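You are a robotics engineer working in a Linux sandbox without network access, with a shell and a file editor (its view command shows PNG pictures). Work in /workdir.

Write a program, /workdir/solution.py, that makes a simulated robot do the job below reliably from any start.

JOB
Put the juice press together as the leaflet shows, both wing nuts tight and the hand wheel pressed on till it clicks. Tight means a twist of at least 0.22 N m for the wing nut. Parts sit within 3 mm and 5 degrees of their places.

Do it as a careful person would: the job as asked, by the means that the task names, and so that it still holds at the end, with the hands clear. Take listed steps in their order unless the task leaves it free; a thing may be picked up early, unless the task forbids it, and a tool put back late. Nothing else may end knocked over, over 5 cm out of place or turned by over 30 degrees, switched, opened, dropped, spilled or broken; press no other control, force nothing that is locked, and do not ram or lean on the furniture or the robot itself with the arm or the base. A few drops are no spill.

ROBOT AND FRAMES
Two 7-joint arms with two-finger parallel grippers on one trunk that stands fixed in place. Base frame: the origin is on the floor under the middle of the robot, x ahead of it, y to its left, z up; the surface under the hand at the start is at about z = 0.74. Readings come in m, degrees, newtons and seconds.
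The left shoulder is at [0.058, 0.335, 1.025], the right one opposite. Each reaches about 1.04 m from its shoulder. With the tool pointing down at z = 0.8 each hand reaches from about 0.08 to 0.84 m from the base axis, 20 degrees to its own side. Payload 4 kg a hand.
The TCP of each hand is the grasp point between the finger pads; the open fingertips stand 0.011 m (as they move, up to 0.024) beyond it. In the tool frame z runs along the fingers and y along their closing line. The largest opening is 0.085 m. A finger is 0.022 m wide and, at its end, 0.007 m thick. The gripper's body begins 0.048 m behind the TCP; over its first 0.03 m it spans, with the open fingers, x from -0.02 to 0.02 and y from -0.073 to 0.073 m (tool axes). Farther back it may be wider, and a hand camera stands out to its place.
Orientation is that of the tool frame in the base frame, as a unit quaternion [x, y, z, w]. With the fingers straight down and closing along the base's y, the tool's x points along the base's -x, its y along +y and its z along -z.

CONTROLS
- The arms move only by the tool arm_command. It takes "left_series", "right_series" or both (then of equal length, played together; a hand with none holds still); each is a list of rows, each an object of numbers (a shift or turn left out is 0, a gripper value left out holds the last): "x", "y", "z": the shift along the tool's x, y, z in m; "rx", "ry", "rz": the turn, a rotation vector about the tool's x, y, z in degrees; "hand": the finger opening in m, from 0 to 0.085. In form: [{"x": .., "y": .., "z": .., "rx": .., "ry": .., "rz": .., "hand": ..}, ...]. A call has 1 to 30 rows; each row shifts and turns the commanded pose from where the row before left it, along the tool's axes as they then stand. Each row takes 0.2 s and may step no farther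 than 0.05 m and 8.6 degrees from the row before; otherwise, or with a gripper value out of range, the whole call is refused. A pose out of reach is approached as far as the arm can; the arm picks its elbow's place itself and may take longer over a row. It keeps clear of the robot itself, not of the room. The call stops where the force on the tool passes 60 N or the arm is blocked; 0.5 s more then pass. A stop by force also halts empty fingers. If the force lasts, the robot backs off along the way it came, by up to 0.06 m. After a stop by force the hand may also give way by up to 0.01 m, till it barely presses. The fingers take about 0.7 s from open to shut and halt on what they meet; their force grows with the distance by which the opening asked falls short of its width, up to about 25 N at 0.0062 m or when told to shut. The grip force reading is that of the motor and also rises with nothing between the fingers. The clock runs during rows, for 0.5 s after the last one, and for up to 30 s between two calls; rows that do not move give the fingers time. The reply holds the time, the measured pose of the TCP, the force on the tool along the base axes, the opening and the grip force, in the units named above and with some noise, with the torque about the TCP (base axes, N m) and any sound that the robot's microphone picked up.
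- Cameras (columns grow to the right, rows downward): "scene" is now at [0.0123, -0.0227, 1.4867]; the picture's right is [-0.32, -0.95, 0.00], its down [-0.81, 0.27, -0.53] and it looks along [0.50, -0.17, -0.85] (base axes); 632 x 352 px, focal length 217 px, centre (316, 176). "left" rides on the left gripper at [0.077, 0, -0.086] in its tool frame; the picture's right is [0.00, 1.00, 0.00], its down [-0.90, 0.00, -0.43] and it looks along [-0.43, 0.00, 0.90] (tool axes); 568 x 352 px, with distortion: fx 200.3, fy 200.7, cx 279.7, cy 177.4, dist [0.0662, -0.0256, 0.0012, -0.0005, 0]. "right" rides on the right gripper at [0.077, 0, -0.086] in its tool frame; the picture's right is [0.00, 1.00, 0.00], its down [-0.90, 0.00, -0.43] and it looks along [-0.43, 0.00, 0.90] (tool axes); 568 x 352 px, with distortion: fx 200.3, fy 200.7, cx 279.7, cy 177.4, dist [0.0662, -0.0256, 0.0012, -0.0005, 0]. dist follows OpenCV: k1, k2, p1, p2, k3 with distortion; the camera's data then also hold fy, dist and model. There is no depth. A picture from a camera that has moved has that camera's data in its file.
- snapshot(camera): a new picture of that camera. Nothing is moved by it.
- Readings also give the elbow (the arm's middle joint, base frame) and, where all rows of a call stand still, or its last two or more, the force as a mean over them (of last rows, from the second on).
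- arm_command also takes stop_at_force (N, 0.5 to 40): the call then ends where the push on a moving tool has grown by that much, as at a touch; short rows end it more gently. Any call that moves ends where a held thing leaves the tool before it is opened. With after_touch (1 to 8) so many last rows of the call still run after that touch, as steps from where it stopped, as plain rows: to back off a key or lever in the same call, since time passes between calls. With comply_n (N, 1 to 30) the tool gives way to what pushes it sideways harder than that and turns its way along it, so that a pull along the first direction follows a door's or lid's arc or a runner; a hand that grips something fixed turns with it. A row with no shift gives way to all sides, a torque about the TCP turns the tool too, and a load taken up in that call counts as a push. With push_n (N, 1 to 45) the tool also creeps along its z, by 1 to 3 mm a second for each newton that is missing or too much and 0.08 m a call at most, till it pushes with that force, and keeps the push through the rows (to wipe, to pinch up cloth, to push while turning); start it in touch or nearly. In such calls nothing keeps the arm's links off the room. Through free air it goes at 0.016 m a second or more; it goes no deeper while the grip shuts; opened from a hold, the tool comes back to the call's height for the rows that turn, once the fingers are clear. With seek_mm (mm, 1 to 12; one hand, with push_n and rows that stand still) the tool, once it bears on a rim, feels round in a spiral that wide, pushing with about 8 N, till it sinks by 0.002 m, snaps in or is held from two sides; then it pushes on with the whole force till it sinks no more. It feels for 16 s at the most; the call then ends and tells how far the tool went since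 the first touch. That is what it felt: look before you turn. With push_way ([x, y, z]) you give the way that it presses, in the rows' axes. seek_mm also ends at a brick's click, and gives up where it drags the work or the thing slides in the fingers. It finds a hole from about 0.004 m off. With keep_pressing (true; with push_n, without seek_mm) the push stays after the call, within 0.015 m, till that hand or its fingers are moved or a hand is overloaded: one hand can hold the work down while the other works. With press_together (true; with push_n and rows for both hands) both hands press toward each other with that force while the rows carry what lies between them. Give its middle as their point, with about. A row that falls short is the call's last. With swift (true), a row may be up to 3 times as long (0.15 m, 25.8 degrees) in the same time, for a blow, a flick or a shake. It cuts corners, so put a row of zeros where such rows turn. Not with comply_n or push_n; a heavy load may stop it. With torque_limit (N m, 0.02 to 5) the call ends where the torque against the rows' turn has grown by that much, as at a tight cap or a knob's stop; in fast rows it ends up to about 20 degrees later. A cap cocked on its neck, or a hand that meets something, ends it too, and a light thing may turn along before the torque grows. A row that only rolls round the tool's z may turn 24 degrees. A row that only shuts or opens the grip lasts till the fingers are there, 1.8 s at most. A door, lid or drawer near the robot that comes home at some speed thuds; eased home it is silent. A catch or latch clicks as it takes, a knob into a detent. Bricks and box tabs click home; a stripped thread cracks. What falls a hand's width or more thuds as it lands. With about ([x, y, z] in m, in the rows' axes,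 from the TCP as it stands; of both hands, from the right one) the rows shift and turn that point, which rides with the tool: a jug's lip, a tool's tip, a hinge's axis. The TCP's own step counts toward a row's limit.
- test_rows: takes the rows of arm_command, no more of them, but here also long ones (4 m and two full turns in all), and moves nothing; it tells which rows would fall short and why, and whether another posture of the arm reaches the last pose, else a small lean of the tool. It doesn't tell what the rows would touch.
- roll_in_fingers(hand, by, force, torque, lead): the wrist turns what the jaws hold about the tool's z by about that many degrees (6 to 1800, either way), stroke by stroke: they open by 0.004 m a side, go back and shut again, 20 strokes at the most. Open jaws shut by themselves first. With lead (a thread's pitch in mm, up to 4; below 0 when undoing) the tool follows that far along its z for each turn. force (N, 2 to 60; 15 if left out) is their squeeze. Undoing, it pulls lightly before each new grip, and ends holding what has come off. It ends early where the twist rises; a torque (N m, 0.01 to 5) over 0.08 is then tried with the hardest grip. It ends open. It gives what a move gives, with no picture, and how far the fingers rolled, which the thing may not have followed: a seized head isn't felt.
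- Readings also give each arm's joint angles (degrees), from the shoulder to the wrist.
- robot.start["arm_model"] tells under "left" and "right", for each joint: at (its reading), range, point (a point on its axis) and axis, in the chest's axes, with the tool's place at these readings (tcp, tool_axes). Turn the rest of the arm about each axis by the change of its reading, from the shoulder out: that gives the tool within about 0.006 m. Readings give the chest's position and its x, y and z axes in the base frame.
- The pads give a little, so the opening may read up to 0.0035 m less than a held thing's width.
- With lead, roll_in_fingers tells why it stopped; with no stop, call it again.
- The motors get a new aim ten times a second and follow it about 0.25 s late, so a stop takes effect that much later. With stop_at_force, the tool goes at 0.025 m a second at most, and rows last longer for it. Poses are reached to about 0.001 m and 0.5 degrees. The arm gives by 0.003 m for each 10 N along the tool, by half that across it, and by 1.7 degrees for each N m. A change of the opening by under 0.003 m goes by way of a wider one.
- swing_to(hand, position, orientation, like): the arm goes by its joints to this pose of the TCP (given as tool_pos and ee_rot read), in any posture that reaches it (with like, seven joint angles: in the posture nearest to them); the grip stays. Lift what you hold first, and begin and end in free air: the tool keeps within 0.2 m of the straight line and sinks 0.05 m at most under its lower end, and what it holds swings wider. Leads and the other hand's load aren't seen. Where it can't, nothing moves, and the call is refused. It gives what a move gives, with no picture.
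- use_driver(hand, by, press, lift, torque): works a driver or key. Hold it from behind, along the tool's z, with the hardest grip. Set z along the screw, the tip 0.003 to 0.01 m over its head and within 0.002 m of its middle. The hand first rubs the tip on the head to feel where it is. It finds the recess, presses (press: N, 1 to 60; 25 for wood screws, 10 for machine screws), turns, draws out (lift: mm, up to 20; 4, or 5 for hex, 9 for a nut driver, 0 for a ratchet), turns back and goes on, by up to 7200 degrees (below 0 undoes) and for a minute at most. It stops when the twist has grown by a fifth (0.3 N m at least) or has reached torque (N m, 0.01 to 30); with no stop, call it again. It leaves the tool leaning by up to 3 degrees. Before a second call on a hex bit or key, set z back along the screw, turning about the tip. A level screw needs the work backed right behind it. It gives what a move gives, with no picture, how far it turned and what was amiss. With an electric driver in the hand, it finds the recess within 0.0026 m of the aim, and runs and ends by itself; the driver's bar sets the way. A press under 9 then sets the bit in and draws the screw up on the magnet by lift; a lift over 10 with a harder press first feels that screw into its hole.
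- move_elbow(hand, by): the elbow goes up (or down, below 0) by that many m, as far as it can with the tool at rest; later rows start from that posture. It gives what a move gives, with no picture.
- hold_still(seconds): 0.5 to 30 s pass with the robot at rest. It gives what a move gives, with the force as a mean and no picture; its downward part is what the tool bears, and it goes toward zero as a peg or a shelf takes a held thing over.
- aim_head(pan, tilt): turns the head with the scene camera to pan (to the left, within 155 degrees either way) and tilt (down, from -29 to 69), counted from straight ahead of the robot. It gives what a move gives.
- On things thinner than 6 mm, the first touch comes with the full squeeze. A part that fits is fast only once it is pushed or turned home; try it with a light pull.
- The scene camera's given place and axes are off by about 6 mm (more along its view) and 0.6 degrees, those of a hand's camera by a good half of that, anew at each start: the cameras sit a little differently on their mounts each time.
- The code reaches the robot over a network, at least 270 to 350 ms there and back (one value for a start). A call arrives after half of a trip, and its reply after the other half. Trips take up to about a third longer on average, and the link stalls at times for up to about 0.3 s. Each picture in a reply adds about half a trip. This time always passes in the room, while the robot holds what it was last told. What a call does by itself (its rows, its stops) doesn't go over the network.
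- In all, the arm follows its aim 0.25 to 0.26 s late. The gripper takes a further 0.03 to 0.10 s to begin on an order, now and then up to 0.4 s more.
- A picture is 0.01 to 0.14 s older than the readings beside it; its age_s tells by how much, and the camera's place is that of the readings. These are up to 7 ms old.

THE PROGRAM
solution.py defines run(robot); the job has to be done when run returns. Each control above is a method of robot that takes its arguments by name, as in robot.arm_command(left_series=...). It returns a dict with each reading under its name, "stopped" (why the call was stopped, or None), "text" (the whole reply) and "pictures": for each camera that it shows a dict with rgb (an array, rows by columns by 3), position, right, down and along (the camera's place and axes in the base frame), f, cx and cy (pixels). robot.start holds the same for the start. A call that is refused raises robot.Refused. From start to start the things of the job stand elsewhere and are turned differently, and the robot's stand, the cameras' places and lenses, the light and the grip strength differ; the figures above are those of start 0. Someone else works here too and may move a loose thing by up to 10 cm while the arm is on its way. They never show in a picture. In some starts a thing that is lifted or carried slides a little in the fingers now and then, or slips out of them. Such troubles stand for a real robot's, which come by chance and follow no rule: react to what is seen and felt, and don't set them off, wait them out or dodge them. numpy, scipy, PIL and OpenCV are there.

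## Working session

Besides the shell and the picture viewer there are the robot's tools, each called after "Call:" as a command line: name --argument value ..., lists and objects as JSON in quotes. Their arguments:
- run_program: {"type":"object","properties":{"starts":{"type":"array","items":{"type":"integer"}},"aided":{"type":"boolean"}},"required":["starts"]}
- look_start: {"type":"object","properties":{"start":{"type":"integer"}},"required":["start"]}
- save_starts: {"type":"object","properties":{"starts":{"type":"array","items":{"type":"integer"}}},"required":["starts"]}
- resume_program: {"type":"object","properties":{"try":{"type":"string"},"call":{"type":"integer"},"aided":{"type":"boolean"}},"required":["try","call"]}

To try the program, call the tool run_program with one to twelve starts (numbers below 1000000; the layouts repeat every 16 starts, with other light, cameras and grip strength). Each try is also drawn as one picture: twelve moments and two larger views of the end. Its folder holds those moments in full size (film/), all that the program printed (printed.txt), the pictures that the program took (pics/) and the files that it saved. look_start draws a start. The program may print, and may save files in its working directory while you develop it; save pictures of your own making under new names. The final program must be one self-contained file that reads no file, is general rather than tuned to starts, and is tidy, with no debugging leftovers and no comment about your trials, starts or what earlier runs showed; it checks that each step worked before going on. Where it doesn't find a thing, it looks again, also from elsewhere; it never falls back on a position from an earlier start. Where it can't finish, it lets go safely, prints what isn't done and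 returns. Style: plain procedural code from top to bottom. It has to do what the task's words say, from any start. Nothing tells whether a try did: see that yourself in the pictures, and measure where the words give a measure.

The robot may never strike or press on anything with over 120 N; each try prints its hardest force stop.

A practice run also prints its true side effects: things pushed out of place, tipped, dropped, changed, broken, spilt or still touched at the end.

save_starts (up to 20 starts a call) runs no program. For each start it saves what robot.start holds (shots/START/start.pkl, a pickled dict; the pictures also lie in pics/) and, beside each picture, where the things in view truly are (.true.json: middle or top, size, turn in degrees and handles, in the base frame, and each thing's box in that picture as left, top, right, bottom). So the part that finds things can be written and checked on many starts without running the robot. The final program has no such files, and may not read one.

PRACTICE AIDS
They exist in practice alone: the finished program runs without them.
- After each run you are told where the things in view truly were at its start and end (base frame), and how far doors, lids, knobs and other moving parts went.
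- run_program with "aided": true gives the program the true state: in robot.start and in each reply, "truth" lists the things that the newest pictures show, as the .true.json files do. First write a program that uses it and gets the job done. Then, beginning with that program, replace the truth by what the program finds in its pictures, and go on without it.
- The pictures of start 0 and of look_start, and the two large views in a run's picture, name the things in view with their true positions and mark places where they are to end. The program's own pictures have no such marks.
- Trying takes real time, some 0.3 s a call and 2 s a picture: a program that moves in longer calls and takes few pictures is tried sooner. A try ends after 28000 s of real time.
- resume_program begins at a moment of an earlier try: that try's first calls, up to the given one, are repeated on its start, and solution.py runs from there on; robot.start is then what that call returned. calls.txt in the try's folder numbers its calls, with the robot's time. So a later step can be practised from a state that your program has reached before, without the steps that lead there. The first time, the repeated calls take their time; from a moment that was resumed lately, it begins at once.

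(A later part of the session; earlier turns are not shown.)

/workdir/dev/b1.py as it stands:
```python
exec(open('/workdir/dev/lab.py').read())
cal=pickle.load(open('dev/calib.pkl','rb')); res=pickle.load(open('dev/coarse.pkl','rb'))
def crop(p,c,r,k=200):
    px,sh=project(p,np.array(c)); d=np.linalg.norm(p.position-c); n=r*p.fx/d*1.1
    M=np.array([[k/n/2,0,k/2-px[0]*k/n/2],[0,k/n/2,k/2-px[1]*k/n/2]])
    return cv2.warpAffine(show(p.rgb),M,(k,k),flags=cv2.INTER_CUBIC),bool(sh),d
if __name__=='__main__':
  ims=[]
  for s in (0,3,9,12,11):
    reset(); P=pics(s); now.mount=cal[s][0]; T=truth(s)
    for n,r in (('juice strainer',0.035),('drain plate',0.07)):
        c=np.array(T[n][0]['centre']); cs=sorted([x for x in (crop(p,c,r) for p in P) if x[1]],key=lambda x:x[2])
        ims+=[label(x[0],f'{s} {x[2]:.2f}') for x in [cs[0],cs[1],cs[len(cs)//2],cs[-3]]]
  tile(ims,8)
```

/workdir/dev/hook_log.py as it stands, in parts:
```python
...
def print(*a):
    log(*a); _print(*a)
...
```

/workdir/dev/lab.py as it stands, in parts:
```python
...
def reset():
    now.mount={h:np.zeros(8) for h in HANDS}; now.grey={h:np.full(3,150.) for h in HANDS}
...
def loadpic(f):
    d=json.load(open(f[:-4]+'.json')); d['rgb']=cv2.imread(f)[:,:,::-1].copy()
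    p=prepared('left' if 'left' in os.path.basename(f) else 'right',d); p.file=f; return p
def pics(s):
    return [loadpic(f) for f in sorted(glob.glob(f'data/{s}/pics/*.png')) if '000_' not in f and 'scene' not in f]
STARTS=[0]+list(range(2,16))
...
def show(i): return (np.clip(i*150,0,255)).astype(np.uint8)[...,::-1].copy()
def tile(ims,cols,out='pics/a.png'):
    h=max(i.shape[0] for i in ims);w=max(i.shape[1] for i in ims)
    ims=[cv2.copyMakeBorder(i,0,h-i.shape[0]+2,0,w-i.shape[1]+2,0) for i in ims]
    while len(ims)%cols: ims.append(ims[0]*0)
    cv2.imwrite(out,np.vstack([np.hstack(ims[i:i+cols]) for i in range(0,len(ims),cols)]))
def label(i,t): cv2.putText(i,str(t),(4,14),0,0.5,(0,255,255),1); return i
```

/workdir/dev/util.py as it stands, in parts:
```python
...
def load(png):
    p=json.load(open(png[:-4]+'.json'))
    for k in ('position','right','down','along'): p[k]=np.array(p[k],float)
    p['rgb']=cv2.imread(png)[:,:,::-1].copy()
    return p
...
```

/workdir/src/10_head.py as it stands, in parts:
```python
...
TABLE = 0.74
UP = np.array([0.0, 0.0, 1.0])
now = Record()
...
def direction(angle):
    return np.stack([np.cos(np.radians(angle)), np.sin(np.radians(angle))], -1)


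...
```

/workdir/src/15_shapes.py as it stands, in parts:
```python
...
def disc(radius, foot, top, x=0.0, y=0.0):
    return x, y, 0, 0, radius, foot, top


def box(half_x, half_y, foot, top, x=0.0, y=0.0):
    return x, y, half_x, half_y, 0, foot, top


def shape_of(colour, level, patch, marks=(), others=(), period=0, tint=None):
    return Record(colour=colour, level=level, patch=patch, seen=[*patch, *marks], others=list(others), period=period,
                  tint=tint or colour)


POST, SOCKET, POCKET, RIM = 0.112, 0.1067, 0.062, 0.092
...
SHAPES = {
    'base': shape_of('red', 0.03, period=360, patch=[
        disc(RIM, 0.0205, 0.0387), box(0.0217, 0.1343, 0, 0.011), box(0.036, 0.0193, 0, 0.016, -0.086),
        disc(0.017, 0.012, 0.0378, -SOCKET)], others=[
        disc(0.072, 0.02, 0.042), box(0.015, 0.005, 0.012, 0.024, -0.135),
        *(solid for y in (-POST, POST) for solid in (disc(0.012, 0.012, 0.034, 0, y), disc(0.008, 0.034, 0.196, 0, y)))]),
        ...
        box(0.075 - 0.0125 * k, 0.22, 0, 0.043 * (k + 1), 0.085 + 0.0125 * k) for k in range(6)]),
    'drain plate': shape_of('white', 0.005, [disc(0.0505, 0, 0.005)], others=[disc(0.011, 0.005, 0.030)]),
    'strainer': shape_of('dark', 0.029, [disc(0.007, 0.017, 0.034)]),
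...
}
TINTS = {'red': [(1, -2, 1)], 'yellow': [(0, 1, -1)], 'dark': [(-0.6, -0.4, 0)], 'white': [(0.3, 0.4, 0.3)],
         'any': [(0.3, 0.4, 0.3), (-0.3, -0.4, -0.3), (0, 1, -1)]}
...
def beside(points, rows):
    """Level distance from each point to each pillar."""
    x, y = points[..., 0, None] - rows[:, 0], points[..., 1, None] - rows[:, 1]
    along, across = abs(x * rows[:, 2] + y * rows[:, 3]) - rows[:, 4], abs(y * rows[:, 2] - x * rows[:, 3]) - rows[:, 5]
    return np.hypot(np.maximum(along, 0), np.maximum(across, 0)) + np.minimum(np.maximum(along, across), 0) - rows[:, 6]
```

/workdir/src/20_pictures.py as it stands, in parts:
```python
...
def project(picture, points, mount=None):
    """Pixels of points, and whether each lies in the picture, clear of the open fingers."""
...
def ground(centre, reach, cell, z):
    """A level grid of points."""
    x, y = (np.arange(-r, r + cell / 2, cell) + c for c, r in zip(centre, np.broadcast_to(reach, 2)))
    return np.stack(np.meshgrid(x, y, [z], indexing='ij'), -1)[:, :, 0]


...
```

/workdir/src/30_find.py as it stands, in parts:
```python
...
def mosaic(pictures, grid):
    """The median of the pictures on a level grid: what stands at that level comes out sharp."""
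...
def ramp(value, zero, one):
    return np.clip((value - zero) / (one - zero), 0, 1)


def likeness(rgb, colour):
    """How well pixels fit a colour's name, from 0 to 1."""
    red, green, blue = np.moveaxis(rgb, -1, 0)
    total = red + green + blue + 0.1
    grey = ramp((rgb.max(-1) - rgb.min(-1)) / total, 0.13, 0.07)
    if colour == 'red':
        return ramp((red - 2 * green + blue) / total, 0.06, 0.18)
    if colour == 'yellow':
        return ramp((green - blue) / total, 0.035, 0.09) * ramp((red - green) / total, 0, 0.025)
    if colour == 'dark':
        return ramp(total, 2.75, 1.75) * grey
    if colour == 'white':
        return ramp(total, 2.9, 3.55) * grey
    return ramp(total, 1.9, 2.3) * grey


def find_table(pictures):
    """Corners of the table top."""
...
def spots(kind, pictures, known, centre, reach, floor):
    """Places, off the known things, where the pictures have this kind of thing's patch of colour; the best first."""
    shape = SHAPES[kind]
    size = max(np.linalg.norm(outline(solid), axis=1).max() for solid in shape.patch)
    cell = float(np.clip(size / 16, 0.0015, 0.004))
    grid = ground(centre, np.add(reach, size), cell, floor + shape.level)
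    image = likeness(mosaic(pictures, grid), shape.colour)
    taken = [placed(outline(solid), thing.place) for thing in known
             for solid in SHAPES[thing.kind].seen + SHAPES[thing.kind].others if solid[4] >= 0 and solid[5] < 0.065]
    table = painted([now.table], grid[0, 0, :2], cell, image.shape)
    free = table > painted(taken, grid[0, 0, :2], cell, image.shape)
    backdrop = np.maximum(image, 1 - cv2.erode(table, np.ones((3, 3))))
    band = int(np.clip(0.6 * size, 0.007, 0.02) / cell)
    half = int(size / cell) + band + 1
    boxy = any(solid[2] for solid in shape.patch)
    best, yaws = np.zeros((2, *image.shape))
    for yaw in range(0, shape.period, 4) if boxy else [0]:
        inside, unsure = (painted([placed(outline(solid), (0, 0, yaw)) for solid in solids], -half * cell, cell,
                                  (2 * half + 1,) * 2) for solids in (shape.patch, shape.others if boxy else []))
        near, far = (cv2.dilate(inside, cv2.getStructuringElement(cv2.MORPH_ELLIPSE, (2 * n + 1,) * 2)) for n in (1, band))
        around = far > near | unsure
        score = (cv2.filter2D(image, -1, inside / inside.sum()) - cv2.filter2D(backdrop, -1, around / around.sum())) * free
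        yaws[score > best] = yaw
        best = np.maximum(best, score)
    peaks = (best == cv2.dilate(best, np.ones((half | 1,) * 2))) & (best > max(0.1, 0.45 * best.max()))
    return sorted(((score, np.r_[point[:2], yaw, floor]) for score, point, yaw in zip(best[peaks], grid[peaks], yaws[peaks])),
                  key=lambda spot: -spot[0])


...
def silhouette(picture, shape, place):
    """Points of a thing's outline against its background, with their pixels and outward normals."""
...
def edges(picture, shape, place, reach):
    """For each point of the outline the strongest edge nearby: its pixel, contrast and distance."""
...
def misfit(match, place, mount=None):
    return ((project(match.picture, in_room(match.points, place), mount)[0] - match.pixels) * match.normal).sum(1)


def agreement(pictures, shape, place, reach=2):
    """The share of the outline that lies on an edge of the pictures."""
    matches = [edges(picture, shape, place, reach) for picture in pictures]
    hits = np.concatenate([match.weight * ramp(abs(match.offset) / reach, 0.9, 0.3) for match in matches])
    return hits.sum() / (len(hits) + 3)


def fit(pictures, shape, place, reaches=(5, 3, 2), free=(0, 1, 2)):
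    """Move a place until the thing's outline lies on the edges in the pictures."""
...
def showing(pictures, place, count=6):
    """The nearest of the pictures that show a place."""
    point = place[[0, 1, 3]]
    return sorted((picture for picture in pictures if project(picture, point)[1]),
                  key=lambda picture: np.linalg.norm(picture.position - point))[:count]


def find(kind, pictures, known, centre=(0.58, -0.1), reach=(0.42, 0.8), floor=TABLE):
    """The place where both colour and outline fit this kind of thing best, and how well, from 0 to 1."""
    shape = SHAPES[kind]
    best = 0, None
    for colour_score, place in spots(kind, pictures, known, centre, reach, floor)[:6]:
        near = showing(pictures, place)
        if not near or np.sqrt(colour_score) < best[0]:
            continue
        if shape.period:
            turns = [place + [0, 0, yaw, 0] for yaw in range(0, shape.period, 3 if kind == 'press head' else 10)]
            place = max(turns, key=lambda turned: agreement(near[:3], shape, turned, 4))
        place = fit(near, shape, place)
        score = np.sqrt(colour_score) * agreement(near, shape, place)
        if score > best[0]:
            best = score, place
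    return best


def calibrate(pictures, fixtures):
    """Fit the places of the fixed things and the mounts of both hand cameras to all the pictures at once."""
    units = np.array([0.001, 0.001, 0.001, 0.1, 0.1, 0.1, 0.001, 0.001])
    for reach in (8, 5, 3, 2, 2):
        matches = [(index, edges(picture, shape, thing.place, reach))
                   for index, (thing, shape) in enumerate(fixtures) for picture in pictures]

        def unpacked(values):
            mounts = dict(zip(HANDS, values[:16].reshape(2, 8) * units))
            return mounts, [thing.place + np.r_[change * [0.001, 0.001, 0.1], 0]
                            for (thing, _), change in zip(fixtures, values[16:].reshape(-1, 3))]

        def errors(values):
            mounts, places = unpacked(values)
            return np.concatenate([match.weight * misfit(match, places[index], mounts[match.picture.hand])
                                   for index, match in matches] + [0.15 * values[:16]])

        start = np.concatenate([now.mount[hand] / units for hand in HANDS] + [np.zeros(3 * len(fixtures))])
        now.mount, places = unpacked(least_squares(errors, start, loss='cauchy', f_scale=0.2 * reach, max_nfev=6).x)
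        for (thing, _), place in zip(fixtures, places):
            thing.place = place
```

View /workdir/pics/a.png

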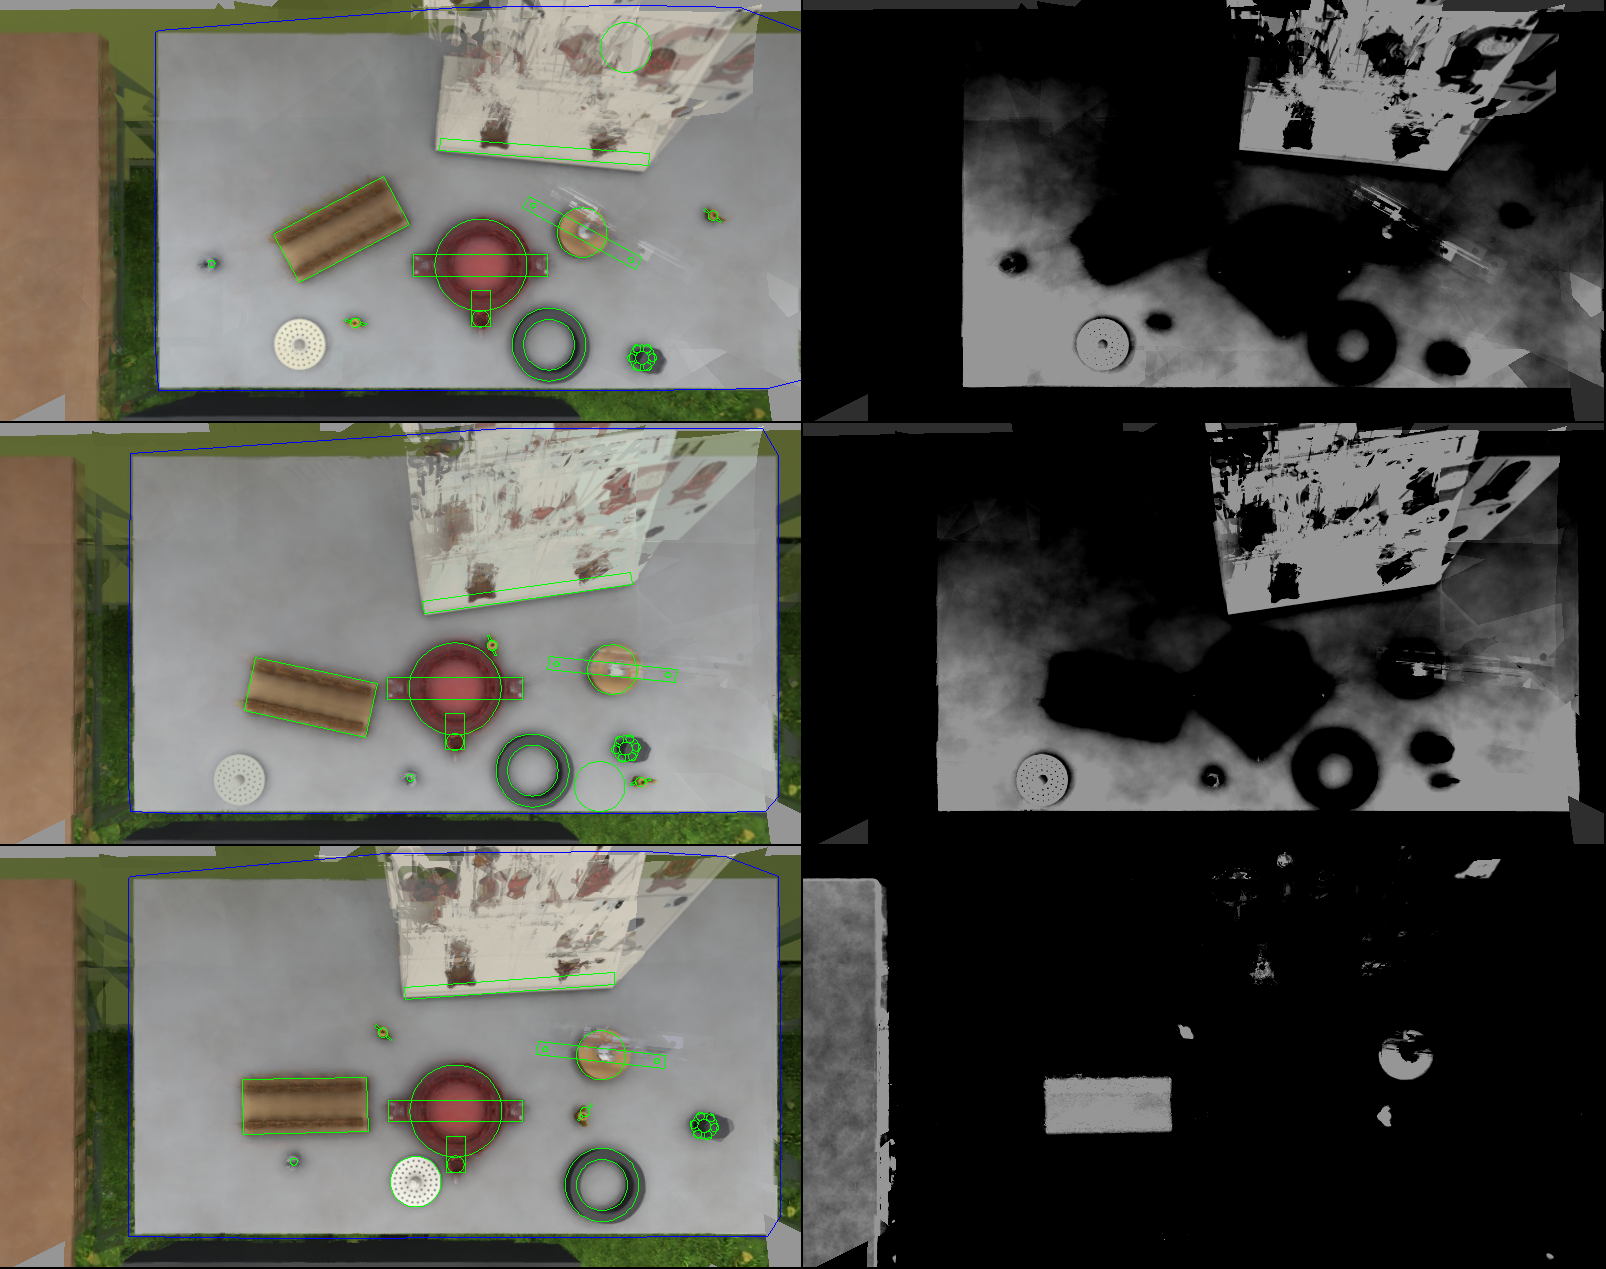

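```bash
cd /workdir && python - <<'E'
s=open('src/30_find.py').read()
s=s.replace('''        return ramp(total, 2.9, 3.55) * grey
''','''        return ramp(total, 3.1, 3.55) * grey
    if colour == 'cream':
        return ramp(total + 4 * (red - blue), 3, 4.8) * grey
''')
s=s.replace("(best > max(0.1, 0.45 * best.max()))","(best > 0.08)")
s=s.replace("floor)[:6]:","floor)[:8]:")
s=s.replace('''        if score > best[0]:
            best = score, place
    return best''','''        if score > best[0] and all(np.linalg.norm(thing.place[:2] - place[:2]) > 0.016 for thing in known):
            best = score, place
    return best''')
open('src/30_find.py','w').write(s)
s=open('src/15_shapes.py').read()
s=s.replace("'drain plate': shape_of('white'","'drain plate': shape_of('cream'")
s=s.replace("'white': [(0.3, 0.4, 0.3)],","'cream': [(0.6, 0.4, 0)],")
open('src/15_shapes.py','w').write(s)
E
python dev/b3.py
cat > dev/b5.py <<'E'
__name__='x'
exec(open('/workdir/dev/b1.py').read())
W=pickle.load(open('dev/world.pkl','rb'))
# start 1 close-ups
reset(); P1=[loadpic(f) for f in sorted(glob.glob('runs/004_start1/pics/*right.png')) if '000_' not in f]
print([(p.file[-13:-10],p.position.round(2).tolist()) for p in P1])
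now.table=np.array([[0.2,-0.9],[1,-0.9],[1,0.6],[0.2,0.6]],np.float32)
b=Record(kind='base',place=spots('base',P1[:8],[],(0.58,-0.1),(0.42,0.8),TABLE)[0][1]); print(b.place)
calibrate([p for p in P1 if project(p,b.place[[0,1,3]])[1]],[(b,SHAPES['base'])]); print(b.place,now.mount)
K=[b]
for k in ('hoop','press head','hand wheel','wing nut'):
    sc,pl=find(k,P1[7:],K,(0.45,-0.5),(0.25,0.25)); K.append(Record(kind=k,place=pl)); print(k,sc,pl)
pickle.dump((now.mount,K),open('dev/s1.pkl','wb'))
ims=[]
for t,r in((K[3],0.04),(K[4],0.03)):
    for p in showing(P1,t.place):
        c=t.place[[0,1,3]]+0.01*UP; im,_,d=crop(p,c,r,300); n=r*p.fx/d*1.1; c0=project(p,c)[0]
        for q in silhouette(p,SHAPES[t.kind],t.place)[1]: cv2.circle(im,tuple(((q-c0)*150/n+150).round().astype(int)),1,(0,255,0),-1)
        ims.append(label(im,p.file[-13:-10]))
tile(ims,6)
E
python dev/b5.py
```

```text
 0 L[  0.68  -0.39 356.  ] hoop 0.87/0.06 e1.1 |  head 0.62/0.09 e0.3 0.1 | plate 0.75/0.11 e0.4 | wheel 0.55/0.12  | g nut 0.65/0.62  | g nut 0.62/0.14  | ainer 0.75/0.31 e0.6 |  17
 2 L[  0.64  -0.19 356.  ] hoop 0.79/0.06 e1.0 |  head 0.62/0.14 e0.9 -0.2 | plate 0.73/0.09 e0.6 | wheel 0.63/0.17  | g nut 0.67/0.59  | g nut 0.59/0.15  | ainer 0.72/0.33 e0.3 |  17
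 3 L[  0.71  -0.24 356.  ] hoop 0.78/0.07 e1.7 |  head 0.37/0.10 e0.8 4.2 | plate 0.70/0.07 e0.2 | wheel 0.53/0.15  | g nut 0.66/0.56  | g nut 0.56/0.08  | ainer 0.66/0.44 e1.2 |  19
 4 L[ 0.8 -0.2  4. ] hoop 0.81/0.10 e3.1 |  head 0.52/0.10 e1.5 0.3 | plate 0.77/0.06 e1.4 | wheel 0.57/0.15  | g nut 0.69/0.64  | g nut 0.64/0.15  | ainer 0.76/0.25 e1.1 |  19
 5 L[  0.8   -0.15 352.  ] hoop 0.85/0.10 e2.1 |  head 0.60/0.12 e0.6 0.2 | plate 0.84/0.07 e1.0 | wheel 0.56/0.15  | g nut 0.71/0.61  | g nut 0.61/0.13  | ainer 0.79/0.27 e1.2 |  21
 6 L[  0.75  -0.15 352.  ] hoop 0.84/0.09 e1.3 |  head 0.79/0.09 e2.0 0.2 | plate 0.79/0.05 e0.8 | wheel 0.48/0.17  | g nut 0.69/0.54  | g nut 0.54/0.13  | ainer 0.67/0.33 e0.7 |  20
 7 L[  0.66  -0.17 344.  ] hoop 0.77/0.10 e1.2 |  head 0.70/0.10 e1.3 -0.7 | plate 0.77/0.08 e0.3 | wheel 0.47/0.22  | g nut 0.68/0.61  | g nut 0.61/0.07  | ainer 0.75/0.41 e0.4 |  22
 8 L[ 0.71 -0.32  4.  ] hoop 0.85/0.13 e2.5 |  head 0.65/0.10 e0.8 -0.0 | plate 0.81/0.08 e1.6 | wheel 0.58/0.16  | g nut 0.63/0.29  | g nut 0.29/0.29  | ainer 0.82/0.36 e1.0 |  20
 9 L[  0.71  -0.01 348.  ] hoop 0.85/0.08 e2.1 |  head 0.57/0.10 e1.9 -0.2 | plate 0.76/0.06 e0.6 | wheel 0.52/0.20  | g nut 0.72/0.70  | g nut 0.70/0.15  | ainer 0.76/0.33 e1.0 |  18
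10 L[ 0.8 -0.3  0. ] hoop 0.83/0.08 e1.3 |  head 0.53/0.11 e0.9 0.2 | plate 0.76/0.05 e1.0 | wheel 0.50/0.19  | g nut 0.65/0.65  | g nut 0.65/0.11  | ainer 0.73/0.42 e0.4 |  18
11 L[ 0.71 -0.28  4.  ] hoop 0.84/0.07 e1.2 |  head 0.60/0.13 e0.5 -0.3 | plate 0.46/0.09 e1.1 | wheel 0.55/0.33  | g nut 0.71/0.66  | g nut 0.66/0.12  | ainer 0.73/0.37 e1.2 |  17
12 L[ 0.65 -0.36  8.  ] hoop 0.82/0.08 e1.9 |  head 0.59/0.10 e1.5 -0.5 | plate 0.53/0.09 e1.4 | wheel 0.52/0.15  | g nut 0.70/0.65  | g nut 0.65/0.16  | ainer 0.73/0.47 e0.9 |  18
13 L[ 0.82 -0.36  0.  ] hoop 0.76/0.08 e2.3 |  head 0.55/0.10 e2.8 -0.3 | plate 0.77/0.06 e0.8 | wheel 0.53/0.14  | g nut 0.64/0.56  | g nut 0.56/0.21  | ainer 0.75/0.25 e1.6 |  18
14 L[ 0.71 -0.22  4.  ] hoop 0.84/0.07 e2.0 |  head 0.58/0.13 e0.3 0.4 | plate 0.84/0.09 e1.0 | wheel 0.54/0.16  | g nut 0.65/0.63  | g nut 0.63/0.11  | ainer 0.69/0.38 e0.9 |  19
15 L[  0.72  -0.1  356.  ] hoop 0.87/0.11 e3.0 |  head 0.70/0.10 e2.6 -0.0 | plate 0.69/0.07 e1.6 | wheel 0.58/0.15  | g nut 0.57/0.55  | g nut 0.55/0.05  | ainer 0.86/0.38 e1.3 |  18
[('006', [0.5, -0.1, 1.08]), ('011', [0.5, -0.1, 1.08]), ('016', [0.5, -0.1, 1.08]), ('021', [0.37, -0.1, 1.05]), ('026', [0.5, -0.24, 1.05]), ('031', [0.5, 0.03, 1.05]), ('036', [0.63, -0.1, 1.05]), ('042', [0.31, -0.14, 0.94]), ('047', [0.41, -0.27, 1.0]), ('052', [0.48, -0.28, 0.89]), ('058', [0.41, -0.39, 0.86]), ('063', [0.39, -0.5, 0.91]), ('068', [0.46, -0.5, 0.9]), ('073', [0.39, -0.61, 0.87]), ('079', [0.42, -0.6, 0.9]), ('083', [0.49, -0.6, 0.89]), ('088', [0.42, -0.71, 0.86]), ('095', [0.58, -0.42, 0.99]), ('099', [0.54, -0.37, 0.94]), ('105', [0.57, -0.54, 1.01])]
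[ 0.524 -0.108  0.     0.74 ]
[ 0.5209 -0.1085  0.0362  0.74  ] {'right': array([-0.0012, -0.0025, -0.0001, -0.2782, -0.0473,  0.0243,  0.    ,  0.    ]), 'left': array([ 0.,  0.,  0.,  0.,  0., -0.,  0., -0.])}
hoop 0.5078943642042505 [ 0.4067 -0.2757  0.      0.74  ]
press head 0.7271715679108852 [ 0.6425 -0.481  42.4231  0.74  ]
hand wheel 0.4468528312987116 [ 0.3905 -0.4989 42.1831  0.74  ]
wing nut 0.541971613276013 [  0.4185  -0.6051 129.3409   0.74  ]
```

View /workdir/pics/a.png

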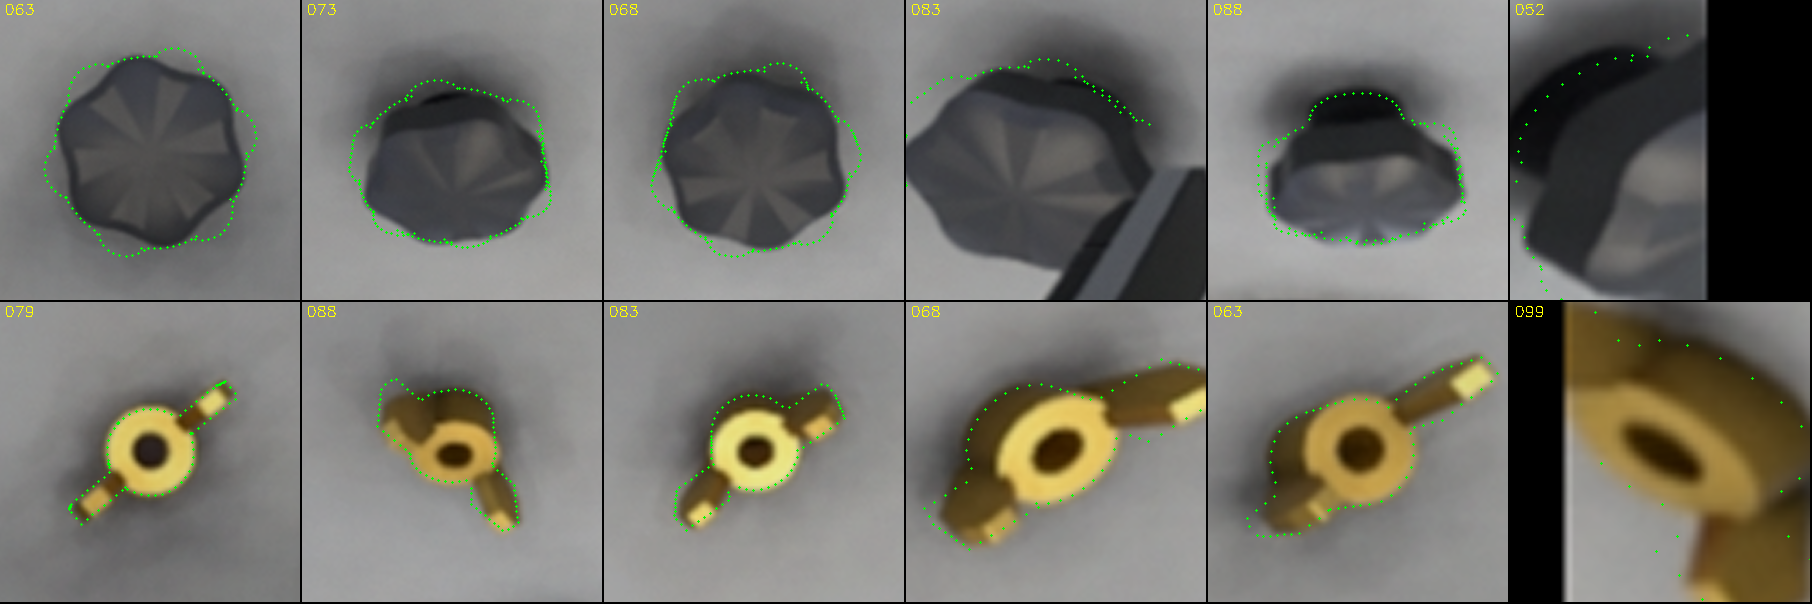

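```bash
cd /workdir && cat > dev/b6.py <<'E'
__name__='x'
exec(open('/workdir/dev/b1.py').read())
W=pickle.load(open('dev/world.pkl','rb')); m1,K1=pickle.load(open('dev/s1.pkl','rb'))
def warp(pts,a,b):
    a,b=np.array(a),np.array(b); q=pts.copy(); q[:,:2]=b[:2]+(pts[:,:2]-a[:2])*(b[2:4]+abs(b[4]))/(a[2:4]+abs(a[4]))
    q[:,2]=b[5]+((pts[:,2]-a[5])*(b[6]-b[5])/(a[6]-a[5]) if a[6]>a[5] else 0); return q
M={
'drain plate':(dict(r=50.5,t=5),lambda d:shape_of('cream',0,[disc(d['r'],0,d['t'])],others=[disc(0.011,0.005,0.030)])),
'strainer':(dict(r=7,f=17,t=34),lambda d:shape_of('dark',0,[disc(d['r'],d['f'],d['t'])])),
'hoop':(dict(r=73,t=18,f=0,ri=51,ti=15,fi=0),lambda d:shape_of('dark',0,[disc(d['r'],d['f'],d['t']),disc(-d['ri'],d['fi'],d['ti'])])),
'press head':(dict(r=49.5,t=14,l=128,w=13,f=70,bt=86,hr=5.1,hz=86,hx=112),lambda d:shape_of('yellow',0,[disc(d['r'],0,d['t'])],[box(d['l'],d['w'],d['f'],d['bt']),disc(-d['hr'],d['hz'],d['hz'],d['hx']),disc(-d['hr'],d['hz'],d['hz'],-d['hx'])],[disc(0.012,0.014,0.116)],180,'any')),
'wing nut':(dict(r=9.5,t=10,x=15,l=6,w=2,f=6,wt=18),lambda d:shape_of('yellow',0,[disc(d['r'],0,d['t'])],[box(d['l'],d['w'],d['f'],d['wt'],x) for x in(-d['x'],d['x'])],period=180)),
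'hand wheel':(dict(r=24.5,f=13,t=24,hub=12,lr=10,lx=17),lambda d:shape_of('dark',0,[disc(d['r'],d['f'],d['t'])],[disc(d['hub'],0,0.014)]+[disc(d['lr'],d['f'],d['t'],*d['lx']*direction(a)) for a in range(0,360,60)],period=60)),
}
data=[]
for s in STARTS: reset(); data.append((s,pics(s),cal[s][0],W[s]))
reset(); P1=[loadpic(f) for f in sorted(glob.glob('runs/004_start1/pics/*right.png')) if '000_' not in f]; data.append((1,P1,m1,K1))
for kind in sys.argv[1:] or M:
    D,fn=M[kind]; mk=lambda D:fn({k:v/1000 for k,v in D.items()}); keys=list(D)
    for it in range(4):
        sh=mk(D); SD=[mk({**D,k:D[k]+0.1}) for k in keys]; H=np.eye(len(keys))*0.5; g=np.zeros(len(keys)); rep=''
        for s,P,now.mount,K in data:
          for t in K:
            if t.kind!=kind: continue
            near=showing(P,t.place,8)
            if sh.period==60: t.place=max([t.place+[0,0,y,0] for y in range(0,60,5)],key=lambda q:agreement(near[:3],sh,q,3))
            t.place=fit(near,sh,t.place); rows=[];rs=[];ws=[]
            for p in near:
                m=edges(p,sh,t.place,2.5)
                if not len(m.points): continue
                A=np.array(sh.seen); pl=np.array([(x,y,1,0,hx,hy,abs(r),0) for x,y,hx,hy,r,_,_ in sh.seen]); dist=abs(beside(m.points,pl))+np.maximum(0,np.maximum(m.points[:,2,None]-A[:,6],A[:,5]-m.points[:,2,None])); own=dist.argmin(1)
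                r=misfit(m,t.place); J=np.zeros((len(r),len(keys)+3)); pts=m.points.copy()
                for k in range(len(keys)):
                    m.points=pts.copy()
                    for j in set(own): m.points[own==j]=warp(pts[own==j],sh.seen[j],SD[k].seen[j])
                    J[:,k]=(misfit(m,t.place)-r)/0.1
                m.points=pts; o=len(keys)
                for k in range(3): J[:,o+k]=misfit(m,t.place+np.eye(4)[k]*(1e-4 if k<2 else 0.02))-r
                rows.append(J); rs.append(r); ws.append(m.weight/np.sqrt(1+(r/0.6)**2)*(2 if s==1 else 1))
            w=np.concatenate(ws); J=np.vstack(rows)*w[:,None]; r=np.concatenate(rs)*w; A,Bm=J[:,:o],J[:,o:o+(3 if sh.period else 2)]
            Q=np.linalg.qr(Bm)[0]; A2=A-Q@(Q.T@A); H+=A2.T@A2; g+=A2.T@r
            e=(fit(near[:1],sh,t.place)-t.place)*[1e3,1e3,1,1]
            rep+=f" {s}:{agreement(near,sh,t.place):.2f}/{np.hypot(*e[:2]):.1f}"+(f"/{e[2]:.1f}" if sh.period else '')
        for k,v in zip(keys,np.linalg.solve(H,-g)): D[k]=round(float(D[k]+v),2)
    print(kind,D,'\n  ',rep,flush=True)
E
python dev/b6.py
```

```text
drain plate {'r': 50.31, 't': 4.36} 
    0:0.94/0.1 2:0.91/0.3 3:0.90/0.1 4:0.91/0.4 5:0.99/0.2 6:0.95/0.3 7:0.95/0.2 8:0.99/0.3 9:0.97/0.1 10:0.94/0.2 11:0.68/0.3 12:0.95/0.4 13:0.97/0.2 14:0.98/0.0 15:0.94/0.0
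strainer {'r': 6.82, 'f': 19.44, 't': 30.66} 
    0:0.97/0.4 2:0.89/0.7 3:0.91/0.2 4:0.98/0.3 5:0.98/0.2 6:0.97/0.2 7:0.98/0.3 8:0.98/0.3 9:0.97/0.4 10:0.96/0.1 11:0.97/0.3 12:0.97/0.0 13:0.98/0.2 14:0.98/0.2 15:0.95/0.7
hoop {'r': 73.45, 't': 15.61, 'f': -1.69, 'ri': 51.63, 'ti': 13.2, 'fi': -0.97} 
    0:0.93/0.2 2:0.90/0.4 3:0.90/0.4 4:0.92/0.3 5:0.96/0.4 6:0.99/0.3 7:0.87/0.9 8:0.95/0.2 9:0.94/0.5 10:0.96/0.4 11:0.90/0.5 12:0.92/0.4 13:0.90/0.3 14:0.93/0.3 15:0.96/0.5 1:0.85/0.5
press head {'r': 49.01, 't': 12.44, 'l': 127.48, 'w': 12.72, 'f': 68.44, 'bt': 86.03, 'hr': 4.62, 'hz': 85.76, 'hx': 111.91} 
    0:0.86/0.4/-0.1 2:0.87/0.4/-0.0 3:0.88/0.3/-0.1 4:0.80/0.1/-0.0 5:0.85/0.3/0.0 6:0.92/0.4/0.1 7:0.83/0.7/0.1 8:0.92/0.4/-0.0 9:0.88/0.2/0.0 10:0.84/0.4/0.0 11:0.86/0.5/-0.0 12:0.86/0.3/-0.0 13:0.77/0.8/-0.0 14:0.81/0.4/0.1 15:0.87/0.3/0.0 1:0.91/0.5/-0.0
wing nut {'r': 9.24, 't': 10.3, 'x': 15.58, 'l': 3.42, 'w': 2.01, 'f': 7.4, 'wt': 18.62} 
    0:0.88/0.4/-0.8 0:0.83/0.2/0.1 2:0.81/1.6/2.4 2:0.89/0.5/0.8 3:0.87/0.2/-0.8 3:0.82/0.2/-0.0 4:0.85/0.2/0.1 4:0.82/1.4/0.8 5:0.90/0.5/0.2 5:0.77/0.4/-1.2 6:0.77/0.5/4.8 6:0.80/0.7/0.9 7:0.88/0.4/-1.7 7:0.83/1.1/0.5 8:0.84/0.2/0.4 8:0.33/10.2/15.1 9:0.90/0.8/2.5 9:0.82/0.5/-0.5 10:0.77/0.4/1.1 10:0.86/1.3/-13.6 11:0.88/0.2/0.1 11:0.77/0.8/0.7 12:0.88/0.4/-0.9 12:0.82/0.4/0.3 13:0.85/0.4/0.5 13:0.85/0.2/-0.4 14:0.83/0.5/0.4 14:0.89/0.6/-0.1 15:0.80/1.0/8.2 15:0.82/0.2/0.5 1:0.75/0.1/-0.0
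hand wheel {'r': 24.28, 'f': 13.57, 't': 24.3, 'hub': 15.18, 'lr': 11.7, 'lx': 13.78} 
    0:0.91/0.0/-0.9 2:0.89/0.6/-2.3 3:0.88/0.4/-0.9 4:0.89/1.2/2.6 5:0.91/0.5/0.4 6:0.85/0.3/0.3 7:0.76/2.3/0.8 8:0.92/0.9/-0.5 9:0.83/0.2/0.6 10:0.88/0.2/0.5 11:0.93/0.7/0.6 12:0.86/0.4/0.6 13:0.91/0.5/-0.6 14:0.83/1.0/-0.7 15:0.95/0.3/1.4 1:0.74/0.4/-0.3
```

```bash
cd /workdir && python - <<'E'
s=open('src/15_shapes.py').read()
a=s.index("    'drain plate': shape_of"); b=s.index("TINTS =")
s=s[:a]+'''    'drain plate': shape_of('cream', 0.004, [disc(0.0503, 0, 0.0044)], others=[disc(0.011, 0.004, 0.030)]),
    'strainer': shape_of('dark', 0.027, [disc(0.0068, 0.0194, 0.0307)]),
    'stave': shape_of('yellow', 0.09, [box(0.012, 0.005, 0, 0.1)], period=180),
    'hoop': shape_of('dark', 0.012, [disc(0.0735, -0.001, 0.0157), disc(-0.0516, -0.001, 0.0135)]),
    'press head': shape_of('yellow', 0.010, [disc(0.049, 0, 0.0124)], period=180, tint='any', marks=[
        box(0.1275, 0.0127, 0.0685, 0.086), disc(-0.0047, 0.086, 0.086, POST), disc(-0.0047, 0.086, 0.086, -POST)],
        others=[disc(0.012, 0.012, 0.116)]),
    'wing nut': shape_of('yellow', 0.008, [disc(0.0092, 0, 0.0103)], period=180, marks=[
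        box(0.0036, 0.002, 0.0074, 0.0186, x) for x in (-0.0156, 0.0156)], others=[box(0.013, 0.002, 0.004, 0.013)]),
    'hand wheel': shape_of('dark', 0.020, [disc(0.0243, 0.0136, 0.0243)], period=60, marks=[disc(0.015, 0, 0.014)] + [
        disc(0.0105, 0.0136, 0.0243, *0.0155 * direction(angle)) for angle in range(0, 360, 60)]),
}
'''+s[b:]
open('src/15_shapes.py','w').write(s)
E
cat > dev/b7.py <<'E'
__name__='x'
exec(open('/workdir/dev/b1.py').read())
W=pickle.load(open('dev/world.pkl','rb')); ims=[]
for s,i in ((8,8),(7,6),(10,8)):
    reset(); P=pics(s); now.mount=cal[s][0]; t=W[s][i]; c=t.place[[0,1,3]]+0.01*UP
    for p in [p for p in P if project(p,c)[1]][:16]:
        im,_,d=crop(p,c,0.05,150); n=0.05*p.fx/d*1.1; c0=project(p,c)[0]
        for q in silhouette(p,SHAPES[t.kind],t.place)[1]: cv2.circle(im,tuple(((q-c0)*75/n+75).round().astype(int)),0,(0,255,0),-1)
        ims.append(label(im,f'{s} '+p.file[-13:-4]))
tile(ims,12)
E
python dev/b7.py; ls runs/010_start8; cat runs/010_start8/*.txt | grep -iv '^  \[' | head -30 | cut -c1-300
```

```text
calls.txt
film
film.png
log.txt
pics
printed.txt
solution.py
1 7.1 s swing_to
2 13.7 s swing_to
3 14.7 s arm_command
4 15.0 s snapshot
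5 17.6 s arm_command
6 17.9 s snapshot
7 20.4 s arm_command
8 20.8 s snapshot
9 23.1 s arm_command
10 23.4 s snapshot
11 26.9 s arm_command
12 27.9 s arm_command
13 28.3 s snapshot
14 31.4 s arm_command
15 31.7 s snapshot
16 34.6 s arm_command
17 34.9 s snapshot
18 37.8 s arm_command
19 38.1 s snapshot
20 42.0 s arm_command
21 42.3 s snapshot
22 45.2 s arm_command
23 45.6 s snapshot
24 49.7 s arm_command
25 50.0 s snapshot
26 53.5 s arm_command
27 53.9 s snapshot
28 56.8 s arm_command
29 57.1 s snapshot
30 60.9 s arm_command
```

View /workdir/pics/a.png

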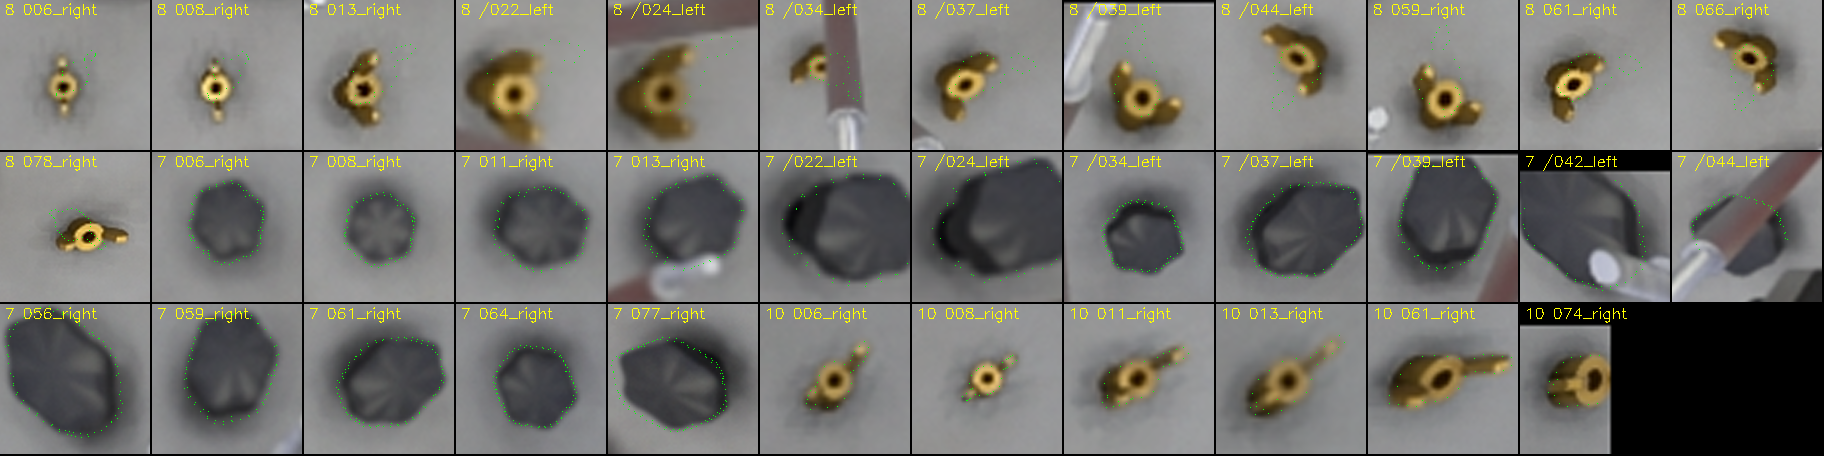

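```bash
cd /workdir && python - <<'E'
s=open('src/30_find.py').read()
a=s.index("def find(kind"); b=s.index("def calibrate(")
s=s[:a]+'''def matched(kind, pictures, place):
    """The place of a loose thing that stands about here, turned any way."""
    shape = SHAPES[kind]
    place = fit(pictures, shape_of(shape.colour, shape.level, shape.patch), place, (6, 3))
    turns = [place + [0, 0, yaw, 0] for yaw in range(0, shape.period or 1, 3 if kind == 'press head' else 10)]
    return fit(pictures, shape, max(turns, key=lambda turned: agreement(pictures[:3], shape, turned, 4)), (4, 2))


def find(kind, pictures, known, centre=(0.58, -0.1), reach=(0.42, 0.8), floor=TABLE):
    """The place where both colour and outline fit this kind of thing best, and how well, from 0 to 1."""
    best = 0, None
    for colour_score, place in spots(kind, pictures, known, centre, reach, floor)[:8]:
        near = showing(pictures, place)
        if near and np.sqrt(colour_score) > best[0]:
            place = matched(kind, near, place)
            score = np.sqrt(colour_score) * agreement(near, SHAPES[kind], place)
            if score > best[0] and all(np.linalg.norm(thing.place[:2] - place[:2]) > 0.016 for thing in known):
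                best = score, place
    return best


'''+s[b:]
open('src/30_find.py','w').write(s)
E
sed -i "s/'wing nut': shape_of('yellow', 0.008/'wing nut': shape_of('yellow', 0.007/" src/15_shapes.py; python dev/b3.py
```

```text
 0 L[  0.68  -0.39 356.  ] hoop 0.89/0.08 e0.2 |  head 0.63/0.09 e0.5 0.1 | plate 0.79/0.10 e0.0 | wheel 0.79/0.16  | g nut 0.71/0.70  | g nut 0.70/0.16  | ainer 0.88/0.33 e0.9 |  22
 2 L[  0.64  -0.19 356.  ] hoop 0.80/0.07 e0.5 |  head 0.64/0.14 e0.5 -0.2 | plate 0.77/0.09 e0.9 | wheel 0.78/0.17  | g nut 0.71/0.66  | g nut 0.66/0.12  | ainer 0.80/0.22 e0.3 |  21
 3 L[  0.71  -0.24 356.  ] hoop 0.78/0.07 e1.1 |  head 0.70/0.10 e0.8 0.3 | plate 0.76/0.07 e0.8 | wheel 0.76/0.17  | g nut 0.73/0.61  | g nut 0.61/0.09  | ainer 0.85/0.45 e0.7 |  22
 4 L[ 0.8 -0.2  4. ] hoop 0.83/0.10 e1.8 |  head 0.55/0.11 e1.2 0.3 | plate 0.79/0.06 e1.4 | wheel 0.76/0.16  | g nut 0.72/0.70  | g nut 0.70/0.15  | ainer 0.84/0.35 e1.0 |  22
 5 L[  0.8   -0.15 352.  ] hoop 0.86/0.10 e1.4 |  head 0.64/0.12 e0.6 0.2 | plate 0.85/0.07 e0.9 | wheel 0.77/0.19  | g nut 0.76/0.66  | g nut 0.66/0.15  | ainer 0.93/0.38 e1.3 |  20
 6 L[  0.75  -0.15 352.  ] hoop 0.86/0.09 e0.5 |  head 0.82/0.10 e1.5 0.2 | plate 0.81/0.05 e1.0 | wheel 0.72/0.19  | g nut 0.75/0.65  | g nut 0.65/0.14  | ainer 0.88/0.36 e0.6 |  20
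 7 L[  0.66  -0.17 344.  ] hoop 0.78/0.11 e0.6 |  head 0.74/0.10 e0.8 -0.5 | plate 0.82/0.08 e0.5 | wheel 0.70/0.21  | g nut 0.73/0.66  | g nut 0.66/0.07  | ainer 0.85/0.44 e0.6 |  22
 8 L[ 0.71 -0.32  4.  ] hoop 0.87/0.13 e1.6 |  head 0.68/0.11 e1.1 -0.1 | plate 0.82/0.12 e1.5 | wheel 0.79/0.19  | g nut 0.69/0.63  | g nut 0.63/0.12  | ainer 0.93/0.36 e0.9 |  24
 9 L[  0.71  -0.01 348.  ] hoop 0.87/0.08 e0.9 |  head 0.61/0.10 e1.2 -0.2 | plate 0.77/0.06 e0.6 | wheel 0.77/0.19  | g nut 0.78/0.77  | g nut 0.77/0.11  | ainer 0.89/0.32 e0.6 |  23
10 L[ 0.8 -0.3  0. ] hoop 0.85/0.08 e0.8 |  head 0.54/0.11 e0.5 0.2 | plate 0.81/0.07 e1.3 | wheel 0.76/0.18  | g nut 0.72/0.72  | g nut 0.72/0.14  | ainer 0.88/0.41 e0.4 |  24
11 L[ 0.71 -0.28  4.  ] hoop 0.85/0.07 e1.3 |  head 0.63/0.15 e1.0 -0.4 | plate 0.46/0.10 e0.8 | wheel 0.76/0.15  | g nut 0.75/0.70  | g nut 0.70/0.12  | ainer 0.92/0.39 e1.2 |  23
12 L[ 0.65 -0.36  8.  ] hoop 0.84/0.07 e0.9 |  head 0.60/0.12 e0.6 -0.5 | plate 0.54/0.09 e1.5 | wheel 0.76/0.18  | g nut 0.77/0.71  | g nut 0.71/0.15  | ainer 0.92/0.46 e0.8 |  22
13 L[ 0.82 -0.36  0.  ] hoop 0.79/0.08 e1.0 |  head 0.55/0.10 e1.9 -0.2 | plate 0.81/0.08 e1.1 | wheel 0.77/0.14  | g nut 0.69/0.27  | g nut 0.27/0.22  | ainer 0.94/0.36 e1.5 |  23
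14 L[ 0.71 -0.22  4.  ] hoop 0.85/0.07 e1.2 |  head 0.59/0.12 e0.7 0.4 | plate 0.86/0.09 e0.9 | wheel 0.75/0.20  | g nut 0.74/0.66  | g nut 0.66/0.07  | ainer 0.85/0.41 e1.3 |  24
15 L[  0.72  -0.1  356.  ] hoop 0.88/0.11 e2.0 |  head 0.72/0.11 e2.1 0.0 | plate 0.74/0.07 e1.6 | wheel 0.79/0.17  | g nut 0.65/0.65  | g nut 0.65/0.08  | ainer 0.93/0.34 e1.3 |  23
```

```bash
cd /workdir && cat > dev/b8.py <<'E'
__name__='x'
exec(open('/workdir/dev/b1.py').read())
W=pickle.load(open('dev/world.pkl','rb')); ims=[]
for s in (13,8):
    reset(); P=[p for p in pics(s) if p.position[2]>1.05]; now.mount=cal[s][0]; now.table=find_table(P[:8])
    for sc,pl in spots('wing nut',P,W[s][:7],(0.58,-0.1),(0.42,0.8),TABLE)[:2]:
        near=showing(P,pl); q=matched('wing nut',near,pl); print(s,sc,pl,q,agreement(near,SHAPES['wing nut'],q))
        g=ground(pl[:2],0.03,0.0003,0.747); m=mosaic(P,g); ims+=[show(m),show(np.repeat(likeness(m,'yellow')[...,None],3,2))]
        c=pl[[0,1,3]]+0.01*UP
        for p in (near*6)[:6]:
            im,_,d=crop(p,c,0.04,200); n=0.04*p.fx/d*1.1; c0=project(p,c)[0]
            for u in silhouette(p,SHAPES['wing nut'],q)[1]: cv2.circle(im,tuple(((u-c0)*100/n+100).round().astype(int)),1,(0,255,0),-1)
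            ims.append(im)
tile(ims,8)
E
python dev/b8.py
```

```text
13 0.6446533203125 [ 0.7418 -0.0527  0.      0.74  ] [  0.7432  -0.0529 118.7974   0.74  ] 0.8638859831951903
13 0.5262634754180908 [ 0.7538 -0.4202  0.      0.74  ] [ 0.7573 -0.4238 83.6467  0.74  ] 0.37624286863720013
8 0.6765320897102356 [ 0.6278 -0.0647  0.      0.74  ] [ 0.6275 -0.0654 47.1515  0.74  ] 0.8336440534882977
8 0.5713816285133362 [ 0.9668 -0.2582  0.      0.74  ] [ 0.9659 -0.2595 55.0585  0.74  ] 0.16006745309212325
```

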